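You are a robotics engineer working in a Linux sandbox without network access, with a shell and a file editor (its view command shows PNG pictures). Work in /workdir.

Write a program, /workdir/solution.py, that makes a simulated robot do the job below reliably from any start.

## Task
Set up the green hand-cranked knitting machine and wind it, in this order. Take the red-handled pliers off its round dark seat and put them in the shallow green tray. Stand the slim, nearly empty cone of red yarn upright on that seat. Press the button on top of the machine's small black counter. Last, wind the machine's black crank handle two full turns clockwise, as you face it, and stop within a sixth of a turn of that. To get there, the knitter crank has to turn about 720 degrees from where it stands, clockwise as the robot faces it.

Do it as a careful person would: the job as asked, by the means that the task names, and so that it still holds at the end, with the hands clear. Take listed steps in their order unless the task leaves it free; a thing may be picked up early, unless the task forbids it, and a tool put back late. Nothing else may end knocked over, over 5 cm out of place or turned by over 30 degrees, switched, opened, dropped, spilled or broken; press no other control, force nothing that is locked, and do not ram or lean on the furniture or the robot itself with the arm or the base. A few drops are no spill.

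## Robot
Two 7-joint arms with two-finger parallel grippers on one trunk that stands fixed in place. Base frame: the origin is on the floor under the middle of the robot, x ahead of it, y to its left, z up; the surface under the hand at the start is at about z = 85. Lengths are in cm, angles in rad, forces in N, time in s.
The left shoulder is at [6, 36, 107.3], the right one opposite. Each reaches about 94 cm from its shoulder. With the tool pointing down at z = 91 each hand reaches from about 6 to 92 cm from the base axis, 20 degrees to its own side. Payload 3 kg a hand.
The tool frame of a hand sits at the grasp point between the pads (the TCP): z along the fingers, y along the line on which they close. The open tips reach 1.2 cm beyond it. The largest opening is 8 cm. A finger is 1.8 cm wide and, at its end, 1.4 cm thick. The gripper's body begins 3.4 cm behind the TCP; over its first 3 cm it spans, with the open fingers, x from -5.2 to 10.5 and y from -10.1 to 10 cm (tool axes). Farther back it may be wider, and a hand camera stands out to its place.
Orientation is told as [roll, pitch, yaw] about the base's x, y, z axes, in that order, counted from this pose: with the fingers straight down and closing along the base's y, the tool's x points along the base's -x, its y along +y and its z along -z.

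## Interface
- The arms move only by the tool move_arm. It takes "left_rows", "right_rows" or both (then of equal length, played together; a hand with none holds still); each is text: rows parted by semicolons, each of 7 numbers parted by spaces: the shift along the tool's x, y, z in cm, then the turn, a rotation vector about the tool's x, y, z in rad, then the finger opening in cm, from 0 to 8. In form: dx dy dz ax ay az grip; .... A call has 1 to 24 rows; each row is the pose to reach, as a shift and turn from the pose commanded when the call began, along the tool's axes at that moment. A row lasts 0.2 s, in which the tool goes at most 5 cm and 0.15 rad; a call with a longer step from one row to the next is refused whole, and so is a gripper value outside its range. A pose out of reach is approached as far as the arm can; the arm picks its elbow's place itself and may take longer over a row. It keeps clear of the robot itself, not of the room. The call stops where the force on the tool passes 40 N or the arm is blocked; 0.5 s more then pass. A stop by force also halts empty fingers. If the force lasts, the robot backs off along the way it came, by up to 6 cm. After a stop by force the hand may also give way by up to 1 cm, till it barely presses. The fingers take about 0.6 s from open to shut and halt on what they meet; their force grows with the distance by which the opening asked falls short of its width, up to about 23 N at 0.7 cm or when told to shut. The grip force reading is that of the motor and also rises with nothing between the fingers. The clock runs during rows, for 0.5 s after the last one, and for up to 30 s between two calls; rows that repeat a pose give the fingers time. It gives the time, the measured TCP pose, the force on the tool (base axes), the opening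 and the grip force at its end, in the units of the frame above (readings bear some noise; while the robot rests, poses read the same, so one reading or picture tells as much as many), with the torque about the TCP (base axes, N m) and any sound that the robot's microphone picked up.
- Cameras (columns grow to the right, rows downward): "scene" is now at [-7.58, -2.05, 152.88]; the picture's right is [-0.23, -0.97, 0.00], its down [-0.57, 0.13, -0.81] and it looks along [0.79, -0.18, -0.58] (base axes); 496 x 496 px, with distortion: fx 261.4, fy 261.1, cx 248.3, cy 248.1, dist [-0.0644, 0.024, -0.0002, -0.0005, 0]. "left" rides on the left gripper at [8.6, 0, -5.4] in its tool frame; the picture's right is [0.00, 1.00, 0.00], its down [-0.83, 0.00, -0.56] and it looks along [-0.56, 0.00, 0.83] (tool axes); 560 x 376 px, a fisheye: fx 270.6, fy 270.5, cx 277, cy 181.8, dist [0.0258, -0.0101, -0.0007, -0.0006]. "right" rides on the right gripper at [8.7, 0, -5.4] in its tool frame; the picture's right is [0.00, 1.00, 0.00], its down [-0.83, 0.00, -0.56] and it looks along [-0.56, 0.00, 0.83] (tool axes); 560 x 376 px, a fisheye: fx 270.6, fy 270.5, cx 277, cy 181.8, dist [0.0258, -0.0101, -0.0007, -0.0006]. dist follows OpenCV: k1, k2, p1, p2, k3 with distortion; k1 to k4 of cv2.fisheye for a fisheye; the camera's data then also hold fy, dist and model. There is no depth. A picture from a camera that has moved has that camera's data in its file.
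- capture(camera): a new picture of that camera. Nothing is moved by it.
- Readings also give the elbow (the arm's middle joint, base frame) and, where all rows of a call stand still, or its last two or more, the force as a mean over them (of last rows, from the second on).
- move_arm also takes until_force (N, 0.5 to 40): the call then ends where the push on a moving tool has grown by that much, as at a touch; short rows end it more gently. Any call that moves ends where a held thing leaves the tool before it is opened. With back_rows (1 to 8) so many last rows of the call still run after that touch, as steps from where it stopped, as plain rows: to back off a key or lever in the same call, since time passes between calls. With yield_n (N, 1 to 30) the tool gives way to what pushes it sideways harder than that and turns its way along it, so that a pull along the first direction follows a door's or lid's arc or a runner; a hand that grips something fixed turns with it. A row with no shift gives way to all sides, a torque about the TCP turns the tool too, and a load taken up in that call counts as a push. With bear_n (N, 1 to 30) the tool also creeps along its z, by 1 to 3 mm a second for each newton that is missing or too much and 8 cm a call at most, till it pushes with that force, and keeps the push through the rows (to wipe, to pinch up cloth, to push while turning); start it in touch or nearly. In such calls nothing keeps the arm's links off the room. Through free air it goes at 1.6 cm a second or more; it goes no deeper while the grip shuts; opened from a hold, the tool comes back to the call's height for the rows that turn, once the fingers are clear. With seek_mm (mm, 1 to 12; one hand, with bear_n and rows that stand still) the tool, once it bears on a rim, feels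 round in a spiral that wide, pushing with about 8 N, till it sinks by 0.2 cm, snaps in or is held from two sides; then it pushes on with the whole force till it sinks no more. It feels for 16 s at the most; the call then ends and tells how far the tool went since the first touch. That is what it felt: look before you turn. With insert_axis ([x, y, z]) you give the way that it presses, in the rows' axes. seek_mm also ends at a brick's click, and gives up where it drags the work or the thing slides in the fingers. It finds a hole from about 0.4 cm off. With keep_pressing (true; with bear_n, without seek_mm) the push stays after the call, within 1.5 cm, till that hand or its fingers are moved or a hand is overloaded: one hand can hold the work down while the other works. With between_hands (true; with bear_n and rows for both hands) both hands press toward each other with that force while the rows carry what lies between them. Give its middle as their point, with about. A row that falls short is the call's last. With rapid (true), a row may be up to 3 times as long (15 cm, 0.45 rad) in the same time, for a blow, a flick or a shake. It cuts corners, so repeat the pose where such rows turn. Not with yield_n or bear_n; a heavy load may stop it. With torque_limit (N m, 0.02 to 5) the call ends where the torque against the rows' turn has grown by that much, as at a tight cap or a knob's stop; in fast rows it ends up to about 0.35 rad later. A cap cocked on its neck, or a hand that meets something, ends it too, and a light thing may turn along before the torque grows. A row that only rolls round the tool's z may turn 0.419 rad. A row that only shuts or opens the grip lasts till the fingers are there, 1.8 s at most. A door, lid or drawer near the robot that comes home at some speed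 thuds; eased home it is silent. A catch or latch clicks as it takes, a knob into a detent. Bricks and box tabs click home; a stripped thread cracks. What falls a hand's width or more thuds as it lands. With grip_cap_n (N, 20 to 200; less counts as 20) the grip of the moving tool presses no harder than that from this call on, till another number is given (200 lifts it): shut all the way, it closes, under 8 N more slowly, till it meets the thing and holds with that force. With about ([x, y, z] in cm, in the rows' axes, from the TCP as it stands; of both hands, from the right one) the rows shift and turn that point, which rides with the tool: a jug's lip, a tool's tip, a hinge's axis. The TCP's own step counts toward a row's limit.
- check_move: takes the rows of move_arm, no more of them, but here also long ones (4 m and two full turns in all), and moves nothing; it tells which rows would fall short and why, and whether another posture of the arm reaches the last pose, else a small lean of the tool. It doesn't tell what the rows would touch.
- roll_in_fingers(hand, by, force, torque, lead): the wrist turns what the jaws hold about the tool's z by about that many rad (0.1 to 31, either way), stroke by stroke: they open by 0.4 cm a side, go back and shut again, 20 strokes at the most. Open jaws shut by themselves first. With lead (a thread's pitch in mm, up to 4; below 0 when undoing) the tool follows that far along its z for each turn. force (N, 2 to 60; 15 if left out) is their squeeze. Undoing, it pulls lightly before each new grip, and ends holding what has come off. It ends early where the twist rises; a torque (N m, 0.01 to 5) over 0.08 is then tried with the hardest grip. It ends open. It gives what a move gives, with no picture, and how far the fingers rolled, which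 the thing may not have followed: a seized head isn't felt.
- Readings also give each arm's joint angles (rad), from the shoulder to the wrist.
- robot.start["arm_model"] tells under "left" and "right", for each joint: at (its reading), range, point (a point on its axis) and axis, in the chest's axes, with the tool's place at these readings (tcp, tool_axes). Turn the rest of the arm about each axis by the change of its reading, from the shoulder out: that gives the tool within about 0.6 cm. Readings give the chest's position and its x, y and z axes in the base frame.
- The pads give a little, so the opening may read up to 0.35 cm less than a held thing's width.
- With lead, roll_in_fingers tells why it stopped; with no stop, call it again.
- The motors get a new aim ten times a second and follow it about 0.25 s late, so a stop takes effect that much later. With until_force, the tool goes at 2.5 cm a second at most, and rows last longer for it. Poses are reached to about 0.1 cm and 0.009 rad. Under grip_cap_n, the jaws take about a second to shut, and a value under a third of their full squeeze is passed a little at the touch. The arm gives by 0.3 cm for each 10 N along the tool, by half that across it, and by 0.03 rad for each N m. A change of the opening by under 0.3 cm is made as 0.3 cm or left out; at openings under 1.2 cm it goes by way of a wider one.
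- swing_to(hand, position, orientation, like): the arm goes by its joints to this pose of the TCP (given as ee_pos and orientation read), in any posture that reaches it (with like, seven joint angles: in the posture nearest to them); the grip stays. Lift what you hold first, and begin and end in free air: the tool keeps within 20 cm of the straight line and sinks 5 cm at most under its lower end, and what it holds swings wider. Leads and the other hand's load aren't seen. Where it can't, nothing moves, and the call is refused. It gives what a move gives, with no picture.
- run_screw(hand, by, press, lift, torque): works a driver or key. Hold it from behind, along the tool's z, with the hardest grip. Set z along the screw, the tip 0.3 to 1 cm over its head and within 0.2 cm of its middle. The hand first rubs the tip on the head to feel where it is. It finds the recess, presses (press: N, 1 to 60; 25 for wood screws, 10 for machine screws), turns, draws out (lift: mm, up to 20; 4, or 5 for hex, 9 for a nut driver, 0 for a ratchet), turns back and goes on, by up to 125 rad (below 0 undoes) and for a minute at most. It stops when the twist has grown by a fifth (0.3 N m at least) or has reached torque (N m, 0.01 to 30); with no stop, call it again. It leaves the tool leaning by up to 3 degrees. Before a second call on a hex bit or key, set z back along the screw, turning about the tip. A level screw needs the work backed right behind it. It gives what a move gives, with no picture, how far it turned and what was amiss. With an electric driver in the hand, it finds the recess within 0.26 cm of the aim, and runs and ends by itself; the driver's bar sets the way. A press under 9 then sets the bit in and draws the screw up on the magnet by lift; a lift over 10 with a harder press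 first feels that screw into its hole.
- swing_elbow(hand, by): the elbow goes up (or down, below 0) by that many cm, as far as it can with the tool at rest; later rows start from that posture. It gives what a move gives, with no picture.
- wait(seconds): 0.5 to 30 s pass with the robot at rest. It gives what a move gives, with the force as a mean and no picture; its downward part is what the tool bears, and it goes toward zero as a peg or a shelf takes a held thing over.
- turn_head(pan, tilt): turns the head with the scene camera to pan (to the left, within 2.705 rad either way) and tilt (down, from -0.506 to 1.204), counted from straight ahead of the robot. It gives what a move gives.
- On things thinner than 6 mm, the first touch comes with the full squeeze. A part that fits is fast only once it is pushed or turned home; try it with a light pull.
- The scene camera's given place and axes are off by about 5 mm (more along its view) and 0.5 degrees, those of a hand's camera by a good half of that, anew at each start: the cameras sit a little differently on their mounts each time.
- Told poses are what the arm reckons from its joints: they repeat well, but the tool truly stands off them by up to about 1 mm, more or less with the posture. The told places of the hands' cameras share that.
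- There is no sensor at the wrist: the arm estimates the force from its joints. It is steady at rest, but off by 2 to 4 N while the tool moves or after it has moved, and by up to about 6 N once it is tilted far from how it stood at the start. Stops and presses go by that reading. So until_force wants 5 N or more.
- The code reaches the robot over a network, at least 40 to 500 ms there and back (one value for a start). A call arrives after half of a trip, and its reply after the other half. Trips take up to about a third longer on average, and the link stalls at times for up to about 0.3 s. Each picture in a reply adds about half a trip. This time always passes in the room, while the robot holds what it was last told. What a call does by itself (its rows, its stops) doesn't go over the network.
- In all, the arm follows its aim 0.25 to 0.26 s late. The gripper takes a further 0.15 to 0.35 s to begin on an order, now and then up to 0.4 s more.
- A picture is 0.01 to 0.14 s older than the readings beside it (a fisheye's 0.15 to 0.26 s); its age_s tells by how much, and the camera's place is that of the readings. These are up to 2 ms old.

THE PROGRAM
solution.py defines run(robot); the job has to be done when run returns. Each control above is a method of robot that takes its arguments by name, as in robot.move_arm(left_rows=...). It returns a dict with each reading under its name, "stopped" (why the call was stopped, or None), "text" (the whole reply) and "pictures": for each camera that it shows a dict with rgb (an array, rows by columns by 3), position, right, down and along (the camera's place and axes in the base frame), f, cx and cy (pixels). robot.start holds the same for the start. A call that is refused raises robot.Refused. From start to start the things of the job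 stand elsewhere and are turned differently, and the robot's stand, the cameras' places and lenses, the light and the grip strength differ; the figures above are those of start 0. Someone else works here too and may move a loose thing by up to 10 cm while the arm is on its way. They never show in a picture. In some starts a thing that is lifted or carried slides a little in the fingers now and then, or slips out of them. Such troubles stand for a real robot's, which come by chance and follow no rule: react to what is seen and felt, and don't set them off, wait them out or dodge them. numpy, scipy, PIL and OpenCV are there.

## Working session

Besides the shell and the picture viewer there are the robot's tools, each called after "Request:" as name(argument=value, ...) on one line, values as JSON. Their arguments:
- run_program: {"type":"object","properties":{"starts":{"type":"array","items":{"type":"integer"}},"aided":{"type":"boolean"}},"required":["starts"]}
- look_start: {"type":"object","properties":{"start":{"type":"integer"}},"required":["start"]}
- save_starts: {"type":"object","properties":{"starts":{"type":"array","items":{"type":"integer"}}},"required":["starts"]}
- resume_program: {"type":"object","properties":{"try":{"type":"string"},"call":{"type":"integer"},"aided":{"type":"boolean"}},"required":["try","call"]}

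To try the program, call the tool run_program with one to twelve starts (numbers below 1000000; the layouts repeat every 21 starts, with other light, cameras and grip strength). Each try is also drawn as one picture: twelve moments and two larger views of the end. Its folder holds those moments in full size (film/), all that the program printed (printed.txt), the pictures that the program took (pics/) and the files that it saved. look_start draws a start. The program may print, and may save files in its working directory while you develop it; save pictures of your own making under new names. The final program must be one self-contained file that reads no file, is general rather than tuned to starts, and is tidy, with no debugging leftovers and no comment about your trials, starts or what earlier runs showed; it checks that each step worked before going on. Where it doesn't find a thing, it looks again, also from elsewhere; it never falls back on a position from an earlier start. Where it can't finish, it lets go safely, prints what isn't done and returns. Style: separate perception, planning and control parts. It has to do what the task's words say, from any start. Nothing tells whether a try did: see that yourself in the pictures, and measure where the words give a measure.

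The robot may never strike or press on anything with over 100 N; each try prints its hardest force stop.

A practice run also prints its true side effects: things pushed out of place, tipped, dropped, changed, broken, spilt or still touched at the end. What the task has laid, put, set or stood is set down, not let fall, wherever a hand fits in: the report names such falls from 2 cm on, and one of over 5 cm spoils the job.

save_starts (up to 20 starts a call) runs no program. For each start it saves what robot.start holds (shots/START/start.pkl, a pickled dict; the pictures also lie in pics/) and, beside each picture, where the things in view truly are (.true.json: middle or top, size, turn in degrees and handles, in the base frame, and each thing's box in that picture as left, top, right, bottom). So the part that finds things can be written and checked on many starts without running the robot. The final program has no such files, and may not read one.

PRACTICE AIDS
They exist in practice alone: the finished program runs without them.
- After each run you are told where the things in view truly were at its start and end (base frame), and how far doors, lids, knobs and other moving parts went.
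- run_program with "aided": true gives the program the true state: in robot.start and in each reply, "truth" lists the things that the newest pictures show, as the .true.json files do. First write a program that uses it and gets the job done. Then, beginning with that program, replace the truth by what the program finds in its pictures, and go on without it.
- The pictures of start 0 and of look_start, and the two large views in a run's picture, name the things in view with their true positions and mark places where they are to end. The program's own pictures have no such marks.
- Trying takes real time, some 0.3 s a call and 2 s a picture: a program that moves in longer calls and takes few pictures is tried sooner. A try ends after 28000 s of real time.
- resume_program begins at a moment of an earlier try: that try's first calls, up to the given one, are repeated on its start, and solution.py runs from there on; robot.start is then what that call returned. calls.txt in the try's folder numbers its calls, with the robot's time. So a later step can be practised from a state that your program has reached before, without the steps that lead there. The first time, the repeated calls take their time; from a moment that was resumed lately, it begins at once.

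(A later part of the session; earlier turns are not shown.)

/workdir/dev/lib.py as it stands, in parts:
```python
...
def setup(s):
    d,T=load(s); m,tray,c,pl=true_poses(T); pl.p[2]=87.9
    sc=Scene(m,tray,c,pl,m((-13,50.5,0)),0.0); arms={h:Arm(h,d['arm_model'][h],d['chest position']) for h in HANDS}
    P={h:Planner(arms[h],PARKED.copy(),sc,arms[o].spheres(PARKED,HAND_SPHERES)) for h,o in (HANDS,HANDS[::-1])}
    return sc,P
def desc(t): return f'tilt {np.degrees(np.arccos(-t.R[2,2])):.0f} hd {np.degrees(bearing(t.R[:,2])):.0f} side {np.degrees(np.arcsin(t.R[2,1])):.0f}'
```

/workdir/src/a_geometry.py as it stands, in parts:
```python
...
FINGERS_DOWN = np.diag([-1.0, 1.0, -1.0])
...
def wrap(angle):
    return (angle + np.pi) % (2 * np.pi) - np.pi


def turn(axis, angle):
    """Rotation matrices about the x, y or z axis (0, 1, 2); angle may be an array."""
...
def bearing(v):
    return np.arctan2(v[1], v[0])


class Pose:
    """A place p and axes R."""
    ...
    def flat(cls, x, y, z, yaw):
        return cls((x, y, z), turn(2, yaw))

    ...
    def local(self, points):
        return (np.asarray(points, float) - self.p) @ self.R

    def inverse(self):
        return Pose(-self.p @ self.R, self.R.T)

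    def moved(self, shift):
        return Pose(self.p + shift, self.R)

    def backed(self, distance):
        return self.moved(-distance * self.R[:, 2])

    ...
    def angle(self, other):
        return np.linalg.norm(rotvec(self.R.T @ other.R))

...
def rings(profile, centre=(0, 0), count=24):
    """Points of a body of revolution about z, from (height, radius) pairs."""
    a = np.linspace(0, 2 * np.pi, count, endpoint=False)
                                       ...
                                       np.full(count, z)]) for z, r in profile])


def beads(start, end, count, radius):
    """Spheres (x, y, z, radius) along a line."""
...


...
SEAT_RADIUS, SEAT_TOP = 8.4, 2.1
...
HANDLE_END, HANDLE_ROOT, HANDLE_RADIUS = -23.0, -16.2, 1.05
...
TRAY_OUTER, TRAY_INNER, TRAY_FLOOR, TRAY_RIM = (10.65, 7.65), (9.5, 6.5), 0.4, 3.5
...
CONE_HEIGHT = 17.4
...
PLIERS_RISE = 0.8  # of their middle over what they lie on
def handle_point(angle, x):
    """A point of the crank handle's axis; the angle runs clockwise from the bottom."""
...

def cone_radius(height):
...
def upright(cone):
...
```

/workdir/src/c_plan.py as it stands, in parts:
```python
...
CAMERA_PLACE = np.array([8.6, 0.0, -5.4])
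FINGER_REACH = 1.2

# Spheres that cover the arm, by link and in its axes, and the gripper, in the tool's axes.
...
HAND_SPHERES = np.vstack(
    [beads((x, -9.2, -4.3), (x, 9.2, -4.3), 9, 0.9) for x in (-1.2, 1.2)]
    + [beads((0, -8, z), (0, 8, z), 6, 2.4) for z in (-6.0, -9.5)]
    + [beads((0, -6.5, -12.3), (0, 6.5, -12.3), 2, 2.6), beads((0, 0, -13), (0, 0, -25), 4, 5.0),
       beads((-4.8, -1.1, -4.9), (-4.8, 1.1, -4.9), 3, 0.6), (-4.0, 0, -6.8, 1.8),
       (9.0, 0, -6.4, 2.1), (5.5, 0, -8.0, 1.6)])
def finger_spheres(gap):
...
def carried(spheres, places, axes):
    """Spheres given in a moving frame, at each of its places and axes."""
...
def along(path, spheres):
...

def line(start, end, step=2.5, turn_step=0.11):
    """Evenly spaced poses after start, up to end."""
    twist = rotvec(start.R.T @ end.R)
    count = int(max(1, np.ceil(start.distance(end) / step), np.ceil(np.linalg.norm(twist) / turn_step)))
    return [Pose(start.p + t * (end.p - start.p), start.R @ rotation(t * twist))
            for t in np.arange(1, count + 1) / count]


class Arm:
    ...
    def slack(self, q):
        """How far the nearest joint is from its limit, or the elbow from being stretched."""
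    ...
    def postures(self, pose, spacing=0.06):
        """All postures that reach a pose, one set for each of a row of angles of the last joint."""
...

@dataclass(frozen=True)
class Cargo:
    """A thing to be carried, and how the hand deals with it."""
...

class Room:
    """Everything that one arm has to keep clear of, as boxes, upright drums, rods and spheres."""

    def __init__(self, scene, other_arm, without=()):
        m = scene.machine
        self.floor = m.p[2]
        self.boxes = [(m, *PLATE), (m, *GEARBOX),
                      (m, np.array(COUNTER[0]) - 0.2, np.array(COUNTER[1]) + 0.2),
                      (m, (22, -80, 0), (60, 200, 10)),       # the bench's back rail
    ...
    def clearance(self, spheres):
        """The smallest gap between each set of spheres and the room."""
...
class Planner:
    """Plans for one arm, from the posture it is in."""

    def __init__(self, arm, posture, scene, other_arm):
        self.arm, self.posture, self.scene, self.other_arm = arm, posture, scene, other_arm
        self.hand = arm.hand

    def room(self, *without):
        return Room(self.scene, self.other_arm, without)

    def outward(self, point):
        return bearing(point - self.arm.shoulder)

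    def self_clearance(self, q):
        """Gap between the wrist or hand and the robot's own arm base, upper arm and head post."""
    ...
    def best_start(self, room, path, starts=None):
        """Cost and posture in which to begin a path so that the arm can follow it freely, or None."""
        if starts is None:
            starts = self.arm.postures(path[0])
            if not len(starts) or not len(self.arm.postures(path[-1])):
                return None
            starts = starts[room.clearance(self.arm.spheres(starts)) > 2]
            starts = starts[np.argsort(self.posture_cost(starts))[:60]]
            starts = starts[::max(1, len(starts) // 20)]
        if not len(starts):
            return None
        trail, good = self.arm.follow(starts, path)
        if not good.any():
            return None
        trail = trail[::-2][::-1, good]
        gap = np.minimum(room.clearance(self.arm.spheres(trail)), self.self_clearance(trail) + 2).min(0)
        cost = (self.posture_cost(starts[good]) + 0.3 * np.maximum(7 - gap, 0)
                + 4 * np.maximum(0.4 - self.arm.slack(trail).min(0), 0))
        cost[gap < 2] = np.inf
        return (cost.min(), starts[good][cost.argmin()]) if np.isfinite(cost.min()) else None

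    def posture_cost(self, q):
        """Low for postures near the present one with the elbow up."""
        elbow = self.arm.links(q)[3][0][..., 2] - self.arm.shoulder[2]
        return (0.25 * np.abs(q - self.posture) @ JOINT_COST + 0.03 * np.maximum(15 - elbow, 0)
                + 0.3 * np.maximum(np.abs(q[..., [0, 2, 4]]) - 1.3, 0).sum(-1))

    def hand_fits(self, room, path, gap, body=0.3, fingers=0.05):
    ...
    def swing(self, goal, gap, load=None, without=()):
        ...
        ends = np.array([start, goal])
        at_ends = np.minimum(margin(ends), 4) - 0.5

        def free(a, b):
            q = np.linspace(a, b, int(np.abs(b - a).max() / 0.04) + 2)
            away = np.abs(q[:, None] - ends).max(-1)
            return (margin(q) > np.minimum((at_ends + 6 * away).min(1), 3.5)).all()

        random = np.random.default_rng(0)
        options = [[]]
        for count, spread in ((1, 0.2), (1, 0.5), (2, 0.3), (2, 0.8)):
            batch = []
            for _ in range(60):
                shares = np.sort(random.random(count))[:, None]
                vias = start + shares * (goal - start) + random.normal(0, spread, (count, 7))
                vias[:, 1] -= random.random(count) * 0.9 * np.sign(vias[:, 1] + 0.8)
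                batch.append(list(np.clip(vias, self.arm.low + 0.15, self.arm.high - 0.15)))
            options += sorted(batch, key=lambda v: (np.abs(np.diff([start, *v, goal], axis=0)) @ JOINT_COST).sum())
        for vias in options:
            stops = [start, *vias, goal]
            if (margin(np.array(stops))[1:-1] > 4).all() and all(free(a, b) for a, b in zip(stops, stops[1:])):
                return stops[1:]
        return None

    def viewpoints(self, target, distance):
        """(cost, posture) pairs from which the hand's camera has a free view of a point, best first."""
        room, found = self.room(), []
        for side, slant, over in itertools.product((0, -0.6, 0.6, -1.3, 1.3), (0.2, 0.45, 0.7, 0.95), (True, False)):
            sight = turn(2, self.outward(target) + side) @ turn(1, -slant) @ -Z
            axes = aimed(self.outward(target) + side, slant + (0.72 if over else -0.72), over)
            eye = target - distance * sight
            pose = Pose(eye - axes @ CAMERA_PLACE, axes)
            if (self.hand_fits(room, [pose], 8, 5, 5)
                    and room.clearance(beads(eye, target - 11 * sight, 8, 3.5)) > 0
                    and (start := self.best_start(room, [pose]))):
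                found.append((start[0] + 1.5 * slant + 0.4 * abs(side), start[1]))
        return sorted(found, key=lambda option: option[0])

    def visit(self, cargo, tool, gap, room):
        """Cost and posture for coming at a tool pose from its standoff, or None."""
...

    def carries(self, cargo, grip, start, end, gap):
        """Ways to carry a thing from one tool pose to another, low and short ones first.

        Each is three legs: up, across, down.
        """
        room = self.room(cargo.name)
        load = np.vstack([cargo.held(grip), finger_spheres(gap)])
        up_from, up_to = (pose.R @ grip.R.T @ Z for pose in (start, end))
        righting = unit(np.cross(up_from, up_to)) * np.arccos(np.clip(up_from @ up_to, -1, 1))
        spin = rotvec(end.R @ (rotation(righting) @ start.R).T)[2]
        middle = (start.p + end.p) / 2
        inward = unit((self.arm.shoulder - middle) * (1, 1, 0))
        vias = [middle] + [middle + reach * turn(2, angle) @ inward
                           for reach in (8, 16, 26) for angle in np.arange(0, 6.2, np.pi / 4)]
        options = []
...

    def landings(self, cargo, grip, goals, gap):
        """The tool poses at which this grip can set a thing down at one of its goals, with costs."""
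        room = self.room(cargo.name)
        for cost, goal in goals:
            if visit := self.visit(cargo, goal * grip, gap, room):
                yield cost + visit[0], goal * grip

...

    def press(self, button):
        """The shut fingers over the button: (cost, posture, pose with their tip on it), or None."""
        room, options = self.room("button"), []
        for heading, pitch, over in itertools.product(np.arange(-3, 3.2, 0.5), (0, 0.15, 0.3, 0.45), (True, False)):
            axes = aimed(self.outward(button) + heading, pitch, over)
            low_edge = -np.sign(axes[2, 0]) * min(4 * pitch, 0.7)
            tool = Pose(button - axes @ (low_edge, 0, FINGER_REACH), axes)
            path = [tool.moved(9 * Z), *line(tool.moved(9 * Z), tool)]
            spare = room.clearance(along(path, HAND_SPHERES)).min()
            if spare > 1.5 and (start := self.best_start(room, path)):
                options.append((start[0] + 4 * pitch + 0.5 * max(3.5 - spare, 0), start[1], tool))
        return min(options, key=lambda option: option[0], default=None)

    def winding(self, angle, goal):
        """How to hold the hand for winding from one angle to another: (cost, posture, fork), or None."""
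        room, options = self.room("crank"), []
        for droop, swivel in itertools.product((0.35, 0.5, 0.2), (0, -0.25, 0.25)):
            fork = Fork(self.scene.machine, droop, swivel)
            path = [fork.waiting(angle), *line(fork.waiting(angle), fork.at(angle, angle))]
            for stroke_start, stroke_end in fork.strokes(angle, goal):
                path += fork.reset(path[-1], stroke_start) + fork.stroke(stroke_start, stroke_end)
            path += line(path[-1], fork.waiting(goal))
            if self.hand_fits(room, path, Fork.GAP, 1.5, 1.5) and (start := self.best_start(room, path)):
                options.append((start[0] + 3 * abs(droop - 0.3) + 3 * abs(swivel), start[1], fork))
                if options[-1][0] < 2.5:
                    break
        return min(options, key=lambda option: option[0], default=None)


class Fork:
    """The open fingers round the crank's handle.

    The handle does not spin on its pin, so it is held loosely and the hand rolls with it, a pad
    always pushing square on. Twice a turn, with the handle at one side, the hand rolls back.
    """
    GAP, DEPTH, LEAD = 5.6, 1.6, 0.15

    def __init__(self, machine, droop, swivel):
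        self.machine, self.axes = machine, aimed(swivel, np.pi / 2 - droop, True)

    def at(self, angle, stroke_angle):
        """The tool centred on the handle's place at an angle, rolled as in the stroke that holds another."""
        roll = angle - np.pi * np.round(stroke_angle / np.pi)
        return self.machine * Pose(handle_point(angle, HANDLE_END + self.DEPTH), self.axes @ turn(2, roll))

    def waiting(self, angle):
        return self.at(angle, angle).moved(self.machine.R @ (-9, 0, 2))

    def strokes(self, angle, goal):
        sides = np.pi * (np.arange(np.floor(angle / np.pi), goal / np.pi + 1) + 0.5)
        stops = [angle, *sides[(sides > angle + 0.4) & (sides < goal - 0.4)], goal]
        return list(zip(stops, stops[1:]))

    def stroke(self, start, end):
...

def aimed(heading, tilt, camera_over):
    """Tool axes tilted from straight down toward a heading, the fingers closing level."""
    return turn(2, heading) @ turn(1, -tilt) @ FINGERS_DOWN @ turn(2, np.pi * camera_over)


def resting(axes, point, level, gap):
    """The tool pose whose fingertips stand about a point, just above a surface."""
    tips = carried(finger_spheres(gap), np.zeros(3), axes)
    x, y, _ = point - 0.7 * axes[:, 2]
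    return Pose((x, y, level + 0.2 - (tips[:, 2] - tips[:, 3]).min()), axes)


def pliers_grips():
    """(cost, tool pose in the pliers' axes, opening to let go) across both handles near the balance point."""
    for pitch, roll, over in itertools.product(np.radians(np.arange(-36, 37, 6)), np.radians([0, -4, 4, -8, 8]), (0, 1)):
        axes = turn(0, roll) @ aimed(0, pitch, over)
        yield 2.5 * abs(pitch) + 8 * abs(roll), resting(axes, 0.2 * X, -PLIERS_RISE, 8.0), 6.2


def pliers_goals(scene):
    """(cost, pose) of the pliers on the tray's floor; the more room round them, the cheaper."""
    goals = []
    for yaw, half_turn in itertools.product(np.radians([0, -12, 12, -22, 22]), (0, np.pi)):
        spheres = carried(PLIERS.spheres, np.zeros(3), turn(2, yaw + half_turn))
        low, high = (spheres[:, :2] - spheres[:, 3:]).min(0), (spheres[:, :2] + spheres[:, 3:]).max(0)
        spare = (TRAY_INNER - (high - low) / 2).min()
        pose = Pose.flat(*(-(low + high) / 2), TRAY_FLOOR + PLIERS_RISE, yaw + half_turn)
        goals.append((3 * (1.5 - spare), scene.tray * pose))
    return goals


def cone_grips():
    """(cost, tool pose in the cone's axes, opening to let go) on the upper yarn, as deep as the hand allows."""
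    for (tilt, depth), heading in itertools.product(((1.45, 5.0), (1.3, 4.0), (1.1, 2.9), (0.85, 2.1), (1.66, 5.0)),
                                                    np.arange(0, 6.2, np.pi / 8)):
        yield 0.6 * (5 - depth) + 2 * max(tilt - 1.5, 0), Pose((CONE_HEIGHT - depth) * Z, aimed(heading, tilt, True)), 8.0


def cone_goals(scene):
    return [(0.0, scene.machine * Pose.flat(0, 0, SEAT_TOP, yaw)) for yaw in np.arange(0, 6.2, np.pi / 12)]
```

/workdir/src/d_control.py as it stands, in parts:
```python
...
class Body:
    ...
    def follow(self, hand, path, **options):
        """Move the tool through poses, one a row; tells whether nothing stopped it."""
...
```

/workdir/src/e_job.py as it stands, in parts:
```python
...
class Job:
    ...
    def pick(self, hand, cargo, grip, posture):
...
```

```bash
cd /workdir && python - <<'E'
s=open('src/c_plan.py').read()

# ---- cargo definitions move to the end, with their grips and goals
old=s[s.index('@dataclass(frozen=True)\nclass Cargo:'):s.index('class Room:')]
s=s.replace(old,'')
tail=s[s.index('def aimed('):]
s=s.replace(tail,'').rstrip('\n')+'\n'
cargo='''def aimed(heading, tilt, camera_over):
    """Tool axes tilted from straight down toward a heading, the fingers closing level."""
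    return turn(2, heading) @ turn(1, -tilt) @ FINGERS_DOWN @ turn(2, np.pi * camera_over)


def resting(axes, point, level):
    """The tool pose whose open fingertips stand about a point, just above a surface."""
    tips = carried(finger_spheres(OPEN), np.zeros(3), axes)
    x, y, _ = point - 0.7 * axes[:, 2]
    return Pose((x, y, level + 0.2 - (tips[:, 2] - tips[:, 3]).min()), axes)


class Cargo:
    """A thing to be carried. A grip is the tool's pose in the thing's own axes."""
    name: str
    spheres: np.ndarray
    halts: tuple    # (back, up) from a grip to the places where the hand stops to look, far ones first
    heights: tuple  # over the seat, at which it may be carried
    widths: tuple   # least and greatest opening that tells of a proper hold
    release: float  # opening that lets it go

    def stations(self, tool):
        return [tool.backed(back).moved(up * Z) for back, up in self.halts]

    def approach(self, tool, step=2.0):
        stops = [*self.stations(tool), tool]
        return stops[:1] + [pose for a, b in zip(stops, stops[1:]) for pose in line(a, b, step)]

    def held(self, grip):
        """Its spheres in the tool's axes."""
        return np.column_stack([grip.local(self.spheres[:, :3]), self.spheres[:, 3]])


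class Pliers(Cargo):
    name, halts, heights, widths, release = "pliers", ((6.0, 6.0), (2.0, 2.0)), (3.0, 7.0, 20.0), (4.0, 5.9), 6.2
    spheres = np.vstack([beads((0.9, 1.5 * s, 0), (-4, 2.05 * s, 0), 6, 0.78) for s in (-1, 1)]
                        + [beads((-5, 2.05 * s, 0), (-8, 2.05 * s, 0), 4, 0.72) for s in (-1, 1)]
                        + [beads((2.2, 0.7 * s, 0), (7, 0.65 * s, 0), 7, 0.6) for s in (-1, 1)] + [(8, 0, 0, 0.65)])

    def grips(self):
        """(cost, grip) across both handles, near the balance point."""
        for pitch, roll, over in itertools.product(np.radians(np.arange(-36, 37, 6)),
                                                   np.radians([0, -4, 4, -8, 8]), (True, False)):
            axes = turn(0, roll) @ aimed(0, pitch, over)
            yield 2.5 * abs(pitch) + 8 * abs(roll), resting(axes, 0.2 * X, -PLIERS_RISE)

    def goals(self, scene):
        """(cost, pose) on the tray's floor; the more room round them, the cheaper."""
        for yaw, half_turn in itertools.product(np.radians([0, -12, 12, -22, 22]), (0, np.pi)):
            spheres = carried(self.spheres, np.zeros(3), turn(2, yaw + half_turn))
            low, high = (spheres[:, :2] - spheres[:, 3:]).min(0), (spheres[:, :2] + spheres[:, 3:]).max(0)
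            spare = (TRAY_INNER - (high - low) / 2).min()
            yield 3 * (1.5 - spare), scene.tray * Pose.flat(*(-(low + high) / 2), TRAY_FLOOR + PLIERS_RISE,
                                                           yaw + half_turn)

    def arrived(self, scene):
        in_tray = scene.tray.local(scene.pliers(self.spheres[:, :3]))
        return (np.abs(in_tray[:, :2]) < np.array(TRAY_INNER) + 0.1).all()


class Cone(Cargo):
    name, halts, heights, widths, release = "cone", ((10.0, 10.0), (6.5, 1.5)), (2.0, 4.0, 8.0, 14.0), (4.6, 7.2), OPEN
    spheres = np.vstack([(0, 0, z, cone_radius(z)) for z in (4, 6.5, 9, 11.5, 13.5)]
                        + [np.column_stack([rings([(z, r)], count=10), np.full(10, s)])
                           for z, r, s in ((0.8, 2.9, 0.8), (14.8, 1.8, 0.8), (16.9, 1.35, 0.5))])

    def grips(self):
        """(cost, grip) on the upper yarn, as deep as the hand allows."""
        for (tilt, depth), heading in itertools.product(
                ((1.45, 5.0), (1.3, 4.0), (1.1, 2.9), (0.85, 2.1), (1.66, 5.0)), np.arange(0, 6.2, np.pi / 8)):
            cost = 0.6 * (5 - depth) + 2 * max(tilt - 1.5, 0)
            yield cost, Pose((CONE_HEIGHT - depth) * Z, aimed(heading, tilt, True))

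    def goals(self, scene):
        for yaw in np.arange(0, 6.2, np.pi / 12):
            yield 0.0, scene.machine * Pose.flat(0, 0, SEAT_TOP, yaw)

    def arrived(self, scene):
        return upright(scene.cone) and np.hypot(*scene.machine.local(scene.cone.p)[:2]) < 2.5


PLIERS, CONE = Pliers(), Cone()


'''
s=s.replace('class Room:',cargo+'class Room:')
s=s.replace("FINGER_REACH = 1.2\n","FINGER_REACH, OPEN = 1.2, 8.0\n")

s=s.replace('''    """Plans for one arm, from the posture it is in."""

    def __init__(self, arm, posture, scene, other_arm):
        self.arm, self.posture, self.scene, self.other_arm = arm, posture, scene, other_arm
        self.hand = arm.hand
''','''    """Plans for one arm, from the posture it is in. Later attempts at a step vary their choices."""

    def __init__(self, arm, posture, scene, other_arm, attempt=0):
        self.arm, self.posture, self.scene, self.other_arm = arm, posture, scene, other_arm
        self.random, self.variety = np.random.default_rng(attempt), 0.3 * attempt
''')
s=s.replace('''                + 4 * np.maximum(0.4 - self.arm.slack(trail).min(0), 0))
''','''                + 4 * np.maximum(0.4 - self.arm.slack(trail).min(0), 0) + self.variety * self.random.random())
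''')
s=s.replace('''    def posture_cost(self, q):''','''    def can_follow(self, path, *without):
        """Whether the arm gets along a path from its present posture."""
        return self.best_start(self.room(*without), path, self.posture[None]) is not None

    def posture_cost(self, q):''')
s=s.replace('''        random = np.random.default_rng(0)
''','').replace("np.sort(random.random(count))","np.sort(self.random.random(count))").replace("+ random.normal(0, spread","+ self.random.normal(0, spread").replace("-= random.random(count)","-= self.random.random(count)")
s=s.replace("self.hand_fits(room, [pose], 8, 5, 5)","self.hand_fits(room, [pose], OPEN, 5, 5)")

old=s[s.index('    def landings('):s.index('    def press(')]
new='''    def landings(self, cargo, grip, start):
        """(cost, tool pose, posture) in which a grip can set a thing down at one of its goals, best first."""
        room, found = self.room(cargo.name), []
        for cost, goal in cargo.goals(self.scene):
            if visit := self.visit(cargo, goal * grip, cargo.release, room):
                found.append((cost + visit[0] + 0.3 * start.angle(goal * grip), goal * grip, visit[1]))
        return sorted(found, key=lambda landing: landing[0])

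    def transfer(self, cargo):
        """The best pick from which a thing can be brought to a goal: (cost, posture, grip), or None."""
        pose, room, free_room = getattr(self.scene, cargo.name), self.room(), self.room(cargo.name)
        picks = [(cost + visit[0], visit[1], grip) for cost, grip in cargo.grips()
                 if (visit := self.visit(cargo, pose * grip, OPEN, room))]
        by_swing, tries = None, 0
        for cost, posture, grip in sorted(picks, key=lambda pick: pick[0])[:25]:
            tool = pose * grip
            for end_cost, end, _ in self.landings(cargo, grip, tool)[:4]:
                by_swing = by_swing or (cost + end_cost + 5, posture, grip)
                for up, across, down in itertools.islice(self.carries(cargo, grip, tool, end), 0, 12, 4):
                    if start := self.best_start(free_room, cargo.approach(tool) + up + across + down):
                        return cost + end_cost, start[1], grip
                    tries += 1
            if tries > 40:
                break
        return by_swing

    def delivery(self, cargo, grip, start):
        """The way from the present pose to a goal with the thing in hand, as its three legs, or None."""
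        for _, end, _ in self.landings(cargo, grip, start)[:8]:
            for up, across, down in itertools.islice(self.carries(cargo, grip, start, end), 16):
                if self.can_follow(up + across + down, cargo.name):
                    return up, across, down
        return None

    def pinches(self):
        """(cost, tool pose, pose that the pliers take as it shuts), also askew and far from their middle."""
        pliers = self.scene.pliers
        for (site, most_skew), share, half_turn, pitch, roll, over in itertools.product(
                ((5.0, 0.87), (3.6, 0.7), (-0.3, 0.4), (-4.5, 0.35)), (0, -0.5, 0.5, -0.8, 0.8, -1, 1), (0, np.pi),
                np.radians([15, 25, 35, 42, 48]), np.radians([0, -6, 6]), (True, False)):
            point, yaw = pliers(site * X), pliers.yaw + share * most_skew
            if abs(wrap(yaw + half_turn - self.outward(point))) < 1.3:
                axes = turn(2, yaw + half_turn) @ turn(0, roll) @ aimed(0, pitch, over)
                yield (1.5 * share ** 2 + pitch + 4 * abs(roll), resting(axes, point, pliers.p[2] - PLIERS_RISE),
                       Pose.flat(*point, yaw) * Pose(-site * X))

    def drag(self):
        """Slide pliers that cannot be picked nearer: (cost, posture, grip, path in the tool's axes), or None."""
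        room, free_room = self.room(), self.room("pliers")
        for cost, pinch, pinched in sorted(self.pinches(), key=lambda option: option[0]):
            if not len(self.arm.postures(pinch)):
                continue
            load, approach = PLIERS.held(pinched.inverse() * pinch), PLIERS.approach(pinch, 1.0)
            if (not self.hand_fits(room, approach, OPEN)
                    or (cdist(load[:, :3], HAND_SPHERES[:, :3]) - load[:, 3:] - HAND_SPHERES[:, 3]).min() < 0.15):
                continue
            out = self.outward(pinch.p)
            square = turn(2, np.clip(wrap(2 * (out - pinched.yaw)) / 2, -0.7, 0.7))
            for swerve, pull in itertools.product((0, 0.5, -0.5), (7, 4)):
                slide = line(pinch, Pose(pinch.p - pull * turn(2, out + swerve) @ X, square @ pinch.R), 1.0, 0.06)
                if (self.hand_fits(free_room, slide, OPEN)
                        and free_room.clearance(along(slide, load) + (0, 0, 1.5, 0.5)).min() > 0.3
                        and (start := self.best_start(free_room, approach + slide))):
                    return (cost + start[0], start[1], self.scene.pliers.inverse() * pinch,
                            [pinch.inverse() * pose for pose in slide])
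        return None

'''
s=s.replace(old,new)
s=s.replace("def carries(self, cargo, grip, start, end, gap):","def carries(self, cargo, grip, start, end):").replace("load = np.vstack([cargo.held(grip), finger_spheres(gap)])","load = np.vstack([cargo.held(grip), finger_spheres(cargo.release)])")

old=s[s.index('    def winding('):]
new='''    def winding(self, angle, goal):
        """How to hold the hand for winding from one angle to another: (cost, posture, fork), or None."""
        room, options = self.room("crank"), []
        holds = [(3 * abs(droop - 0.3) + 3 * abs(swivel), droop, swivel)
                 for droop in (0.2, 0.35, 0.5, 0.62) for swivel in (0, -0.2, 0.2, -0.4, 0.4)]
        for cost, droop, swivel in sorted(holds):
            if options and min(option[0] for option in options) < cost + 1.5:
                break
            fork = Fork(self.scene.machine, droop, swivel)
            path = [fork.waiting(angle), *fork.entry(angle)]
            for start, end in fork.strokes(angle, goal):
                path += fork.reset(path[-1], start, end) + fork.stroke(start, end)
            path += fork.exit(path[-1], goal)
            if self.hand_fits(room, path, Fork.GAP, 1.3, 1.3) and (start := self.best_start(room, path)):
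                options.append((cost + start[0], start[1], fork))
        return min(options, key=lambda option: option[0], default=None)


@dataclass(frozen=True)
class Fork:
    """The open fingers round the crank's handle.

    The handle does not spin on its pin, so it is held loosely and the hand rolls with it, one pad
    always pushing square on. Twice a turn, with the handle at one side, the hand rolls back.
    """
    machine: Pose
    droop: float
    swivel: float
    GAP, DEPTH = 6.0, 1.7

    def at(self, angle, roll=0.0):
        """The tool centred on the handle."""
        axes = aimed(self.swivel, np.pi / 2 - self.droop, True) @ turn(2, roll)
        return self.machine * Pose(handle_point(angle, HANDLE_END + self.DEPTH), axes)

    def pushing(self, angle, roll):
        """The tool with its trailing pad against the handle."""
        tool = self.at(angle, roll)
        ahead = tool.R[:, 1] * np.sign(tool.R[:, 1] @ self.machine.R @ (0, np.cos(angle), np.sin(angle)))
        slope = ahead @ self.machine.R[:, 0]
        upright_share = np.sqrt(1 - slope ** 2)
        bulk = max(self.DEPTH * slope + HANDLE_RADIUS * upright_share,
                   (HANDLE_RADIUS - FINGER_REACH * slope) / upright_share)
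        return tool.moved((self.GAP / 2 - bulk) * ahead)

    def waiting(self, angle):
        return self.at(angle).moved(self.machine.R @ (-5.5, 0, 3))

    def entry(self, angle):
        return line(self.waiting(angle), self.at(angle), 1.0)

    def exit(self, tool, angle):
        return line(tool, self.at(angle)) + line(self.at(angle), self.waiting(angle))

    @staticmethod
    def strokes(angle, goal):
        sides = np.pi * (np.arange(np.floor(angle / np.pi), goal / np.pi + 1) + 0.5)
        stops = [angle, *sides[(sides > angle + 0.4) & (sides < goal - 0.4)], goal]
        return list(zip(stops, stops[1:]))

    @staticmethod
    def level_angle(start, end):
        """The angle of a stroke at which the camera is on top."""
        return np.pi * np.round((start + end) / 2 / np.pi)

    def reset(self, tool, start, end):
        """Roll back round the resting handle, to where a stroke begins."""
        level, ready = self.at(start), self.at(start, start - self.level_angle(start, end))
        return line(tool, level, turn_step=0.13) + line(level, ready, turn_step=0.13)

    def stroke(self, start, end):
        """Push the handle from one angle to another, then centre the fingers on it again."""
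        level = self.level_angle(start, end)
        angles = np.linspace(start, end, int((end - start) / 0.11) + 2)
        path = [self.pushing(angle, angle - level) for angle in (start, *angles, end)]
        return path + line(path[-1], self.at(end, end - level), 1.0)
'''
s=s.replace(old,new)
open('src/c_plan.py','w').write(s)
E
cat > dev/pl1.py <<'E'
exec(open('dev/lib.py').read())
for s in map(int,sys.argv[1:]) if len(sys.argv)>1 else range(21):
    sc,P=setup(s)
    for h,p in P.items():
        t0=time.time(); o=f'{s} {h[0]}: '
        r=p.transfer(PLIERS)
        if r: o+=f'PL {r[0]:.1f} {desc(sc.pliers*r[2])}'
        else:
            r=p.drag(); o+='PL none' if r is None else f'DRAG {r[0]:.1f} x{r[2].p[0]:.1f} {desc(sc.pliers*r[2])}'
        o+=f' ({time.time()-t0:.1f}s)'; t0=time.time(); pl=sc.pliers; sc.pliers=next(PLIERS.goals(sc))[1]
        r=p.transfer(CONE); o+=' | CONE '+(f'{r[0]:.1f} {desc(sc.cone*r[2])}' if r else 'none')+f' ({time.time()-t0:.1f}s)'; t0=time.time()
        c=sc.cone; sc.cone=next(CONE.goals(sc))[1]
        r=p.winding(0,4*np.pi); o+=' | CR '+(f'{r[0]:.1f} {r[2].droop} {r[2].swivel}' if r else 'none')+f' ({time.time()-t0:.1f}s)'
        sc.pliers,sc.cone=pl,c; print(o,flush=True)
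E
mkdir -p old; mv src/e_job.py old/; python dev/pl1.py 1 3 4 5 7 8 16 18 19 20
```

```text
1 l: DRAG 4.2 x4.0 tilt 42 hd 22 side 0 (0.2s) | CONE 2.3 tilt 83 hd -113 side 0 (0.7s) | CR 1.5 0.35 0 (0.2s)
1 r: PL none (0.4s) | CONE none (0.8s) | CR 1.9 0.35 -0.2 (0.4s)
3 l: PL none (0.6s) | CONE 2.5 tilt 83 hd -113 side 0 (0.7s) | CR 1.5 0.35 0 (0.2s)
3 r: PL none (0.3s) | CONE none (0.7s) | CR 1.5 0.35 0 (0.1s)
4 l: DRAG 2.2 x5.3 tilt 25 hd -79 side 0 (0.2s) | CONE 2.9 tilt 83 hd -90 side 0 (0.4s) | CR none (0.4s)
4 r: PL 3.9 tilt 0 hd 0 side 0 (0.7s) | CONE 2.1 tilt 83 hd -113 side 0 (3.7s) | CR 5.4 0.2 0.4 (0.5s)
5 l: PL none (2.5s) | CONE 2.1 tilt 83 hd -113 side 0 (0.6s) | CR none (0.7s)
5 r: PL 6.9 tilt 13 hd 35 side -4 (0.4s) | CONE 2.3 tilt 83 hd -45 side 0 (0.5s) | CR 3.6 0.35 -0.2 (0.5s)
7 l: PL none (0.3s) | CONE 4.8 tilt 83 hd -90 side 0 (0.5s) | CR none (0.3s)
7 r: PL 4.5 tilt 0 hd 0 side 0 (0.6s) | CONE 2.2 tilt 83 hd -90 side 0 (0.6s) | CR 3.3 0.2 0.2 (0.6s)
8 l: DRAG 3.3 x-4.9 tilt 35 hd -69 side 0 (0.3s) | CONE 5.3 tilt 83 hd -113 side 0 (0.6s) | CR none (0.4s)
8 r: PL 3.8 tilt 0 hd 0 side 0 (0.8s) | CONE 1.9 tilt 83 hd -45 side 0 (1.2s) | CR 3.3 0.2 0.2 (0.6s)
16 l: DRAG 2.5 x5.4 tilt 35 hd -65 side 0 (0.2s) | CONE 2.3 tilt 83 hd -113 side 0 (0.6s) | CR none (0.5s)
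16 r: DRAG 4.2 x3.4 tilt 26 hd 45 side -6 (1.3s) | CONE 2.4 tilt 83 hd -45 side 0 (0.9s) | CR 3.6 0.35 -0.2 (0.5s)
18 l: DRAG 5.7 x-5.0 tilt 48 hd -72 side -6 (0.5s) | CONE 2.1 tilt 83 hd -113 side 0 (0.7s) | CR 2.7 0.35 -0.2 (0.7s)
18 r: PL none (0.5s) | CONE 2.6 tilt 83 hd -45 side 0 (0.8s) | CR 2.6 0.35 -0.2 (0.5s)
19 l: PL 8.0 tilt 31 hd -5 side 8 (0.2s) | CONE 2.8 tilt 83 hd -90 side 0 (0.4s) | CR none (0.4s)
19 r: PL 4.3 tilt 12 hd 9 side -0 (0.7s) | CONE 1.9 tilt 83 hd -90 side 0 (0.6s) | CR 5.5 0.2 0.4 (0.5s)
20 l: DRAG 5.3 x3.2 tilt 42 hd -72 side -6 (0.3s) | CONE 2.4 tilt 83 hd -90 side 0 (0.5s) | CR 2.7 0.35 -0.2 (0.6s)
20 r: PL none (1.1s) | CONE 2.6 tilt 83 hd -45 side 0 (0.4s) | CR 2.6 0.35 -0.2 (0.4s)
```

```bash
cd /workdir && cat > dev/t5.py <<'E'
exec(open('dev/lib.py').read())
sc,P=setup(int(sys.argv[1])); p=P['left']; room,free=p.room(),p.room('pliers')
for cost,pinch,pinched in sorted(p.pinches(),key=lambda o:o[0]):
    qs=p.arm.postures(pinch)
    if not len(qs): continue
    load, ap = PLIERS.held(pinched.inverse() * pinch), PLIERS.approach(pinch, 1.0)
    print(f'{cost:.2f}',(sc.pliers.inverse()*pinch).p,desc(pinch),'n',len(qs),'q4',qs[:,3].max().round(2),'body',room.clearance(along(ap,HAND_SPHERES)).min().round(2),'fing',room.clearance(along(ap,finger_spheres(8))).min().round(2),'load',(cdist(load[:, :3], HAND_SPHERES[:, :3]) - load[:, 3:] - HAND_SPHERES[:, 3]).min().round(2), p.best_start(free,ap) is not None)
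E
python dev/t5.py 3; python dev/t5.py 18 | head -50
```

```text
2.22 [5.37 0.37 1.25] tilt 48 hd -45 side -6 n 3 q4 0.63 body 1.65 fing 0.2 load 2.02 False
2.22 [5.37 0.37 1.25] tilt 48 hd -45 side 6 n 5 q4 0.63 body -0.34 fing 0.2 load 2.02 True
2.34 [5.34 0.4  0.73] tilt 48 hd -40 side 0 n 6 q4 0.72 body 1.24 fing 0.06 load 1.56 True
2.34 [5.34 0.4  0.73] tilt 48 hd -40 side 0 n 12 q4 0.76 body -0.88 fing 0.06 load 1.56 True
2.65 [5.26 0.39 1.27] tilt 42 hd -34 side -6 n 3 q4 0.71 body 2.38 fing 0.03 load 2.32 True
2.65 [5.26 0.39 1.27] tilt 42 hd -34 side 6 n 14 q4 0.77 body 0.22 fing 0.03 load 2.32 True
2.76 [4.7  0.43 1.25] tilt 48 hd 35 side 6 n 16 q4 0.72 body 1.05 fing 0.34 load -0.22 True
2.76 [4.7  0.43 1.25] tilt 48 hd 35 side -6 n 15 q4 0.72 body -1.84 fing 0.34 load -0.63 True
2.76 [5.3  0.43 1.25] tilt 48 hd -35 side -6 n 6 q4 0.85 body 1.65 fing 0.1 load 2.02 True
2.76 [5.3  0.43 1.25] tilt 48 hd -35 side 6 n 20 q4 0.87 body -0.34 fing 0.1 load 2.02 True
2.76 [3.97 0.37 1.25] tilt 48 hd -45 side -6 n 4 q4 0.65 body 1.65 fing 0.2 load 1.69 True
2.76 [3.97 0.37 1.25] tilt 48 hd -45 side 6 n 6 q4 0.65 body -0.34 fing 0.2 load 1.69 True
1.80 [ 4.6  -0.33  0.73] tilt 48 hd -57 side 0 n 4 q4 0.61 body 0.64 fing 0.2 load -0.47 False
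1.80 [ 4.6  -0.33  0.73] tilt 48 hd -57 side 0 n 12 q4 0.72 body -2.98 fing 0.2 load -0.15 False
2.11 [ 4.68 -0.34  1.27] tilt 42 hd -51 side 6 n 10 q4 0.7 body -1.29 fing 0.2 load -0.8 False
2.11 [ 3.23 -0.29  1.27] tilt 42 hd -58 side 6 n 4 q4 0.62 body -1.29 fing 0.2 load -0.84 True
2.22 [ 4.63 -0.37  1.25] tilt 48 hd -52 side -6 n 4 q4 0.76 body 1.05 fing 0.2 load -0.22 False
2.22 [ 4.63 -0.37  1.25] tilt 48 hd -52 side 6 n 19 q4 0.82 body -2.44 fing 0.2 load -0.63 False
2.22 [ 3.19 -0.32  1.25] tilt 48 hd -60 side -6 n 6 q4 0.75 body 0.15 fing 0.2 load -0.1 True
2.22 [ 3.19 -0.32  1.25] tilt 48 hd -60 side 6 n 16 q4 0.76 body -2.44 fing 0.2 load -0.63 True
2.23 [ 4.7  -0.36  0.75] tilt 42 hd -47 side 0 n 3 q4 0.7 body 1.38 fing -0.11 load 0.03 False
2.23 [ 4.7  -0.36  0.75] tilt 42 hd -47 side 0 n 14 q4 0.73 body -1.82 fing -0.11 load -0.66 False
2.23 [ 3.24 -0.3   0.75] tilt 42 hd -57 side 0 n 5 q4 0.63 body -1.82 fing 0.2 load -0.7 True
2.34 [ 4.66 -0.4   0.73] tilt 48 hd -47 side 0 n 3 q4 0.81 body 0.64 fing -0.2 load -0.47 False
2.34 [ 4.66 -0.4   0.73] tilt 48 hd -47 side 0 n 17 q4 0.85 body -2.98 fing -0.2 load -0.15 False
2.34 [ 3.2  -0.34  0.73] tilt 48 hd -57 side 0 n 7 q4 0.73 body 0.64 fing 0.2 load -0.31 True
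2.34 [ 3.2  -0.34  0.73] tilt 48 hd -57 side 0 n 14 q4 0.8 body -2.7 fing 0.2 load -0.15 True
2.65 [ 4.66 -0.32  1.27] tilt 42 hd -54 side -6 n 5 q4 0.63 body -1.29 fing -0.07 load -0.8 False
2.65 [ 4.74 -0.39  1.27] tilt 42 hd -41 side -6 n 4 q4 0.79 body 1.67 fing 0.2 load 0.35 False
2.65 [ 4.74 -0.39  1.27] tilt 42 hd -41 side 6 n 18 q4 0.81 body -1.29 fing 0.2 load -0.8 False
2.65 [ 3.28 -0.34  1.27] tilt 42 hd -50 side 6 n 11 q4 0.79 body -1.29 fing 0.2 load -0.84 False
2.76 [ 4.63 -0.37  1.25] tilt 48 hd -53 side 6 n 2 q4 0.77 body 0.71 fing -0.16 load -0.22 False
2.76 [ 4.63 -0.37  1.25] tilt 48 hd -53 side -6 n 15 q4 0.81 body -2.44 fing -0.16 load -0.63 False
2.76 [ 4.7  -0.43  1.25] tilt 48 hd -42 side -6 n 5 q4 0.87 body 1.05 fing 0.2 load -0.22 False
2.76 [ 4.7  -0.43  1.25] tilt 48 hd -42 side 6 n 20 q4 0.9 body -2.44 fing 0.2 load -0.63 False
2.76 [ 3.17 -0.3   1.25] tilt 48 hd -62 side -6 n 11 q4 0.7 body -2.44 fing 0.2 load -0.63 True
2.76 [ 3.23 -0.37  1.25] tilt 48 hd -52 side -6 n 7 q4 0.84 body 0.9 fing 0.2 load -0.1 True
2.76 [ 3.23 -0.37  1.25] tilt 48 hd -52 side 6 n 16 q4 0.88 body -2.44 fing 0.2 load -0.63 True
2.76 [-0.76 -0.25  1.25] tilt 48 hd -69 side -6 n 8 q4 0.67 body -0.12 fing 0.2 load -0.01 True
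2.76 [-0.76 -0.25  1.25] tilt 48 hd -69 side 6 n 7 q4 0.67 body -1.04 fing 0.2 load 1.38 True
2.76 [-4.97 -0.22  1.25] tilt 48 hd -72 side -6 n 10 q4 0.7 body 1.68 fing 0.2 load 1.57 True
2.76 [-4.97 -0.22  1.25] tilt 48 hd -72 side 6 n 10 q4 0.7 body -0.34 fing 0.2 load 1.57 True
```

```bash
cd /workdir && cat > dev/t5.py <<'E'
exec(open('dev/lib.py').read())
sc,P=setup(int(sys.argv[1])); p=P['left']; room,free=p.room(),p.room('pliers')
for cost,pinch,pinched in sorted(p.pinches(),key=lambda o:o[0]):
    qs=p.arm.postures(pinch)
    if not len(qs): continue
    load, ap = PLIERS.held(pinched.inverse() * pinch), PLIERS.approach(pinch, 1.0)
    if not p.hand_fits(room,ap,8): continue
    out=p.outward(pinch.p); square = turn(2, np.clip(wrap(2 * (out - pinched.yaw)) / 2, -0.7, 0.7))
    slide = line(pinch, Pose(pinch.p - 7 * turn(2, out) @ X, square @ pinch.R), 1.0, 0.06)
    st=p.arm.postures(ap[0]); tr,g=p.arm.follow(st,ap); print(desc(pinch),len(st),g.sum(),tr[-1][g][:3]); tr,g=p.arm.follow(st,ap+slide); print('   ',len(tr),len(ap),len(ap+slide),g.sum(),p.hand_fits(free,slide,8),free.clearance(along(slide, load) + (0, 0, 1.5, 0.5)).min(), tr[-1][g][:2])
E
python dev/t5.py 3
```

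```text
tilt 48 hd -45 side -6 15 5 [[-0.1   1.35  0.27  0.6   0.57  0.71  1.76]
 [-0.14  1.35  0.4   0.61  0.42  0.69  1.8 ]
 [-0.18  1.37  0.51  0.62  0.29  0.67  1.83]]
    24 13 25 0 True 1.0200000000000056 []
tilt 48 hd -40 side 0 13 8 [[ 0.3   1.44 -0.92  0.66  1.8   0.92  1.81]
 [ 0.38  1.57 -1.3   0.69  2.17  1.03  1.85]
 [-2.76 -1.57  1.84  0.69  2.17  1.03  1.85]]
    25 13 24 0 True 1.0200000000000056 []
tilt 48 hd 35 side 6 33 25 [[-0.23  1.59  1.36  0.66 -2.23  1.08 -1.7 ]
 [-0.17  1.48  1.04  0.63 -1.91  0.99 -1.67]
 [ 0.53  1.6  -1.29  0.67  0.79  0.68 -2.2 ]]
    26 13 25 15 True 1.0200000000000056 [[-0.78  1.54  1.34  1.38 -2.1   0.66 -2.15]
 [-0.68  1.3   1.05  1.34 -1.9   0.46 -2.04]]
tilt 48 hd -35 side -6 12 10 [[ 0.43  1.48 -1.14  0.78  2.01  0.92  1.73]
 [ 0.47  1.59 -1.39  0.8   2.24  1.01  1.77]
 [-2.71 -1.48  2.    0.78  2.01  0.92  1.73]]
    24 13 24 0 True 1.0200000000000056 []
tilt 48 hd -45 side -6 15 7 [[ 0.33  1.64 -1.49  0.59  2.34  1.11  1.73]
 [-0.01  1.34  0.06  0.59  0.8   0.73  1.73]
 [-0.07  1.34  0.23  0.61  0.61  0.69  1.77]]
    25 13 25 0 True 1.0200000000000056 []
```

```bash
cd /workdir && python - <<'E'
s=open('src/c_plan.py').read()
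s=s.replace('''def line(start, end,''','''def gap_between(these, those):
    return (cdist(these[:, :3], those[:, :3]) - these[:, 3:] - those[:, 3]).min()


def line(start, end,''')
s=s.replace("((5.0, 0.87), (3.6, 0.7), (-0.3, 0.4), (-4.5, 0.35))","((5.9, 0.95), (4.6, 0.7), (-0.3, 0.4), (-4.5, 0.35))")
old=s[s.index('        for cost, pinch, pinched in sorted(self.pinches()'):s.index('    def press(')]
new='''        for cost, pinch, pinched in sorted(self.pinches(), key=lambda option: option[0]):
            grip, load = self.scene.pliers.inverse() * pinch, PLIERS.held(pinched.inverse() * pinch)
            if (not len(self.arm.postures(pinch)) or gap_between(load, HAND_SPHERES) < 0.15
                    or gap_between(PLIERS.held(grip), finger_spheres(OPEN)) < 0.35):
                continue
            approach = PLIERS.approach(pinch, 1.0)
            if not self.hand_fits(room, approach, OPEN) or not self.best_start(free_room, approach):
                continue
            out = self.outward(pinch.p)
            squaring = np.clip(wrap(2 * (out - pinched.yaw)) / 2, -0.7, 0.7)
            for swerve, share in itertools.product((0, 0.5, -0.5), (1, 0.5, 0)):
                end = Pose(pinch.p - 7 * turn(2, out + swerve) @ X, turn(2, share * squaring) @ pinch.R)
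                slide = line(pinch, end, 1.0, 0.06)
                if (self.hand_fits(free_room, slide, OPEN)
                        and free_room.clearance(along(slide, load) + (0, 0, 1.5, 0.5)).min() > 0.3
                        and (start := self.best_start(free_room, approach + slide))):
                    return cost + start[0], start[1], grip, [pinch.inverse() * pose for pose in slide]
        return None

'''
s=s.replace(old,new)
open('src/c_plan.py','w').write(s)
E
cat > dev/pl2.py <<'E'
exec(open('dev/lib.py').read())
# robustness of pick/drag chains to estimate noise
rng=np.random.default_rng(0)
for s in map(int,sys.argv[1:]):
  for k in range(4):
    sc,P=setup(s); sc.pliers=Pose.flat(*(sc.pliers.p+[*rng.normal(0,.35,2),0]),sc.pliers.yaw+rng.normal(0,.015)); sc.machine=sc.machine.moved([*rng.normal(0,.3,2),0]); o=f'{s}: '
    for step in range(4):
        t0=time.time()
        rs=[(r,h) for h,p in P.items() if (r:=p.transfer(PLIERS))]
        if rs:
            r,h=min(rs,key=lambda x:x[0][0]); o+=f'PICK {h[0]} {r[0]:.1f} {desc(sc.pliers*r[2])} ({time.time()-t0:.1f}s)'; break
        rs=[(r,h) for h,p in P.items() if (r:=p.drag())]
        if not rs: o+='NONE'; break
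        r,h=min(rs,key=lambda x:x[0][0]); pinch=sc.pliers*r[2]; end=pinch*r[3][-1]
        hd=bearing(np.cross(pinch.R[:,1],Z)); yaw=sc.pliers.yaw+wrap(2*(hd-sc.pliers.yaw))/2; site=sc.pliers.local(pinch.p+0.7*pinch.R[:,2])[0]
        pinched=Pose.flat(*sc.pliers(site*X),yaw)*Pose(-site*X); sc.pliers=end*pinch.inverse()*pinched; sc.pliers=Pose.flat(*sc.pliers.p,sc.pliers.yaw)
        o+=f'DRAG {h[0]} {r[0]:.1f} x{site:.1f} {desc(pinch)} -> {sc.machine.local(sc.pliers.p)[:2]} {np.degrees(sc.pliers.yaw):.0f} ({time.time()-t0:.1f}s) | '
    print(o,flush=True)
E
python dev/pl2.py 1 3 5 16 18 20
```

```text
1: DRAG l 3.6 x5.9 tilt 26 hd 3 side 6 -> [-3.61 -4.43] 159 (0.7s) | PICK l 5.7 tilt 24 hd -29 side 4 (0.4s)
1: DRAG l 3.1 x5.9 tilt 35 hd 16 side 0 -> [-1.1   2.93] -164 (0.6s) | PICK l 5.7 tilt 30 hd 16 side 0 (0.4s)
1: DRAG l 2.8 x5.9 tilt 35 hd 13 side 0 -> [-1.69  2.44] -167 (0.7s) | PICK l 5.7 tilt 30 hd 13 side 0 (0.5s)
1: DRAG l 3.3 x5.9 tilt 26 hd 2 side 6 -> [-4.06 -4.98] 159 (0.7s) | PICK l 5.7 tilt 24 hd -30 side 4 (0.4s)
3: DRAG l 5.7 x5.9 tilt 48 hd -42 side -6 -> [-1.68  4.01] 153 (0.7s) | PICK l 6.5 tilt 30 hd -27 side 0 (0.3s)
3: DRAG l 5.8 x5.9 tilt 48 hd -42 side -6 -> [-1.34  3.51] 153 (0.7s) | PICK l 6.5 tilt 30 hd -27 side 0 (0.4s)
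3: DRAG l 5.2 x5.9 tilt 42 hd -40 side -6 -> [-2.08  3.74] 153 (0.6s) | PICK l 6.3 tilt 30 hd -27 side 0 (0.4s)
3: DRAG l 5.8 x5.9 tilt 48 hd -41 side -6 -> [-1.67  3.22] 153 (0.7s) | PICK l 6.5 tilt 30 hd -27 side 0 (0.4s)
5: PICK r 6.2 tilt 12 hd 54 side -0 (0.5s)
5: PICK r 6.8 tilt 13 hd 37 side -4 (0.4s)
5: PICK r 6.8 tilt 13 hd 35 side -4 (0.5s)
5: PICK r 6.9 tilt 13 hd 35 side -4 (0.4s)
16: DRAG l 3.8 x5.9 tilt 35 hd -61 side 0 -> [-2.06  4.41] 137 (0.7s) | PICK l 5.7 tilt 24 hd -43 side 0 (0.9s)
16: DRAG l 3.1 x5.9 tilt 25 hd -62 side 0 -> [-1.23  7.79] 157 (0.6s) | PICK l 5.4 tilt 24 hd -23 side 0 (1.1s)
16: DRAG l 3.8 x5.9 tilt 35 hd -62 side 0 -> [-1.82  4.55] 137 (0.9s) | PICK l 5.8 tilt 24 hd -43 side 0 (0.8s)
16: DRAG l 3.1 x5.9 tilt 25 hd -62 side 0 -> [-1.38  5.75] 156 (0.8s) | PICK l 5.4 tilt 24 hd -24 side 0 (1.0s)
18: DRAG l 6.2 x-4.5 tilt 48 hd -72 side -6 -> [-0.85  3.88] -57 (0.9s) | PICK l 6.6 tilt 20 hd -34 side 8 (0.6s)
18: DRAG l 5.6 x-4.5 tilt 42 hd -69 side -6 -> [-0.85  3.46] -56 (0.8s) | PICK l 6.5 tilt 20 hd -33 side 8 (1.0s)
18: DRAG l 5.5 x-4.5 tilt 42 hd -71 side -6 -> [-1.16  4.14] -57 (0.8s) | PICK l 6.2 tilt 36 hd -57 side 0 (0.7s)
18: NONE
20: DRAG l 3.6 x5.9 tilt 35 hd -63 side -6 -> [-8.69  4.68] -72 (1.0s) | PICK l 3.3 tilt 0 hd 0 side 0 (1.1s)
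20: DRAG l 3.7 x5.9 tilt 35 hd -63 side -6 -> [-8.93  4.25] -71 (1.0s) | PICK l 3.2 tilt 0 hd 0 side 0 (1.1s)
20: DRAG l 3.6 x5.9 tilt 35 hd -63 side -6 -> [-9.44  4.45] -72 (1.0s) | PICK l 3.2 tilt 0 hd 0 side 0 (1.1s)
20: DRAG l 3.6 x5.9 tilt 35 hd -63 side -6 -> [-9.7   4.71] -71 (1.0s) | PICK l 3.2 tilt 0 hd 0 side 0 (1.1s)
```

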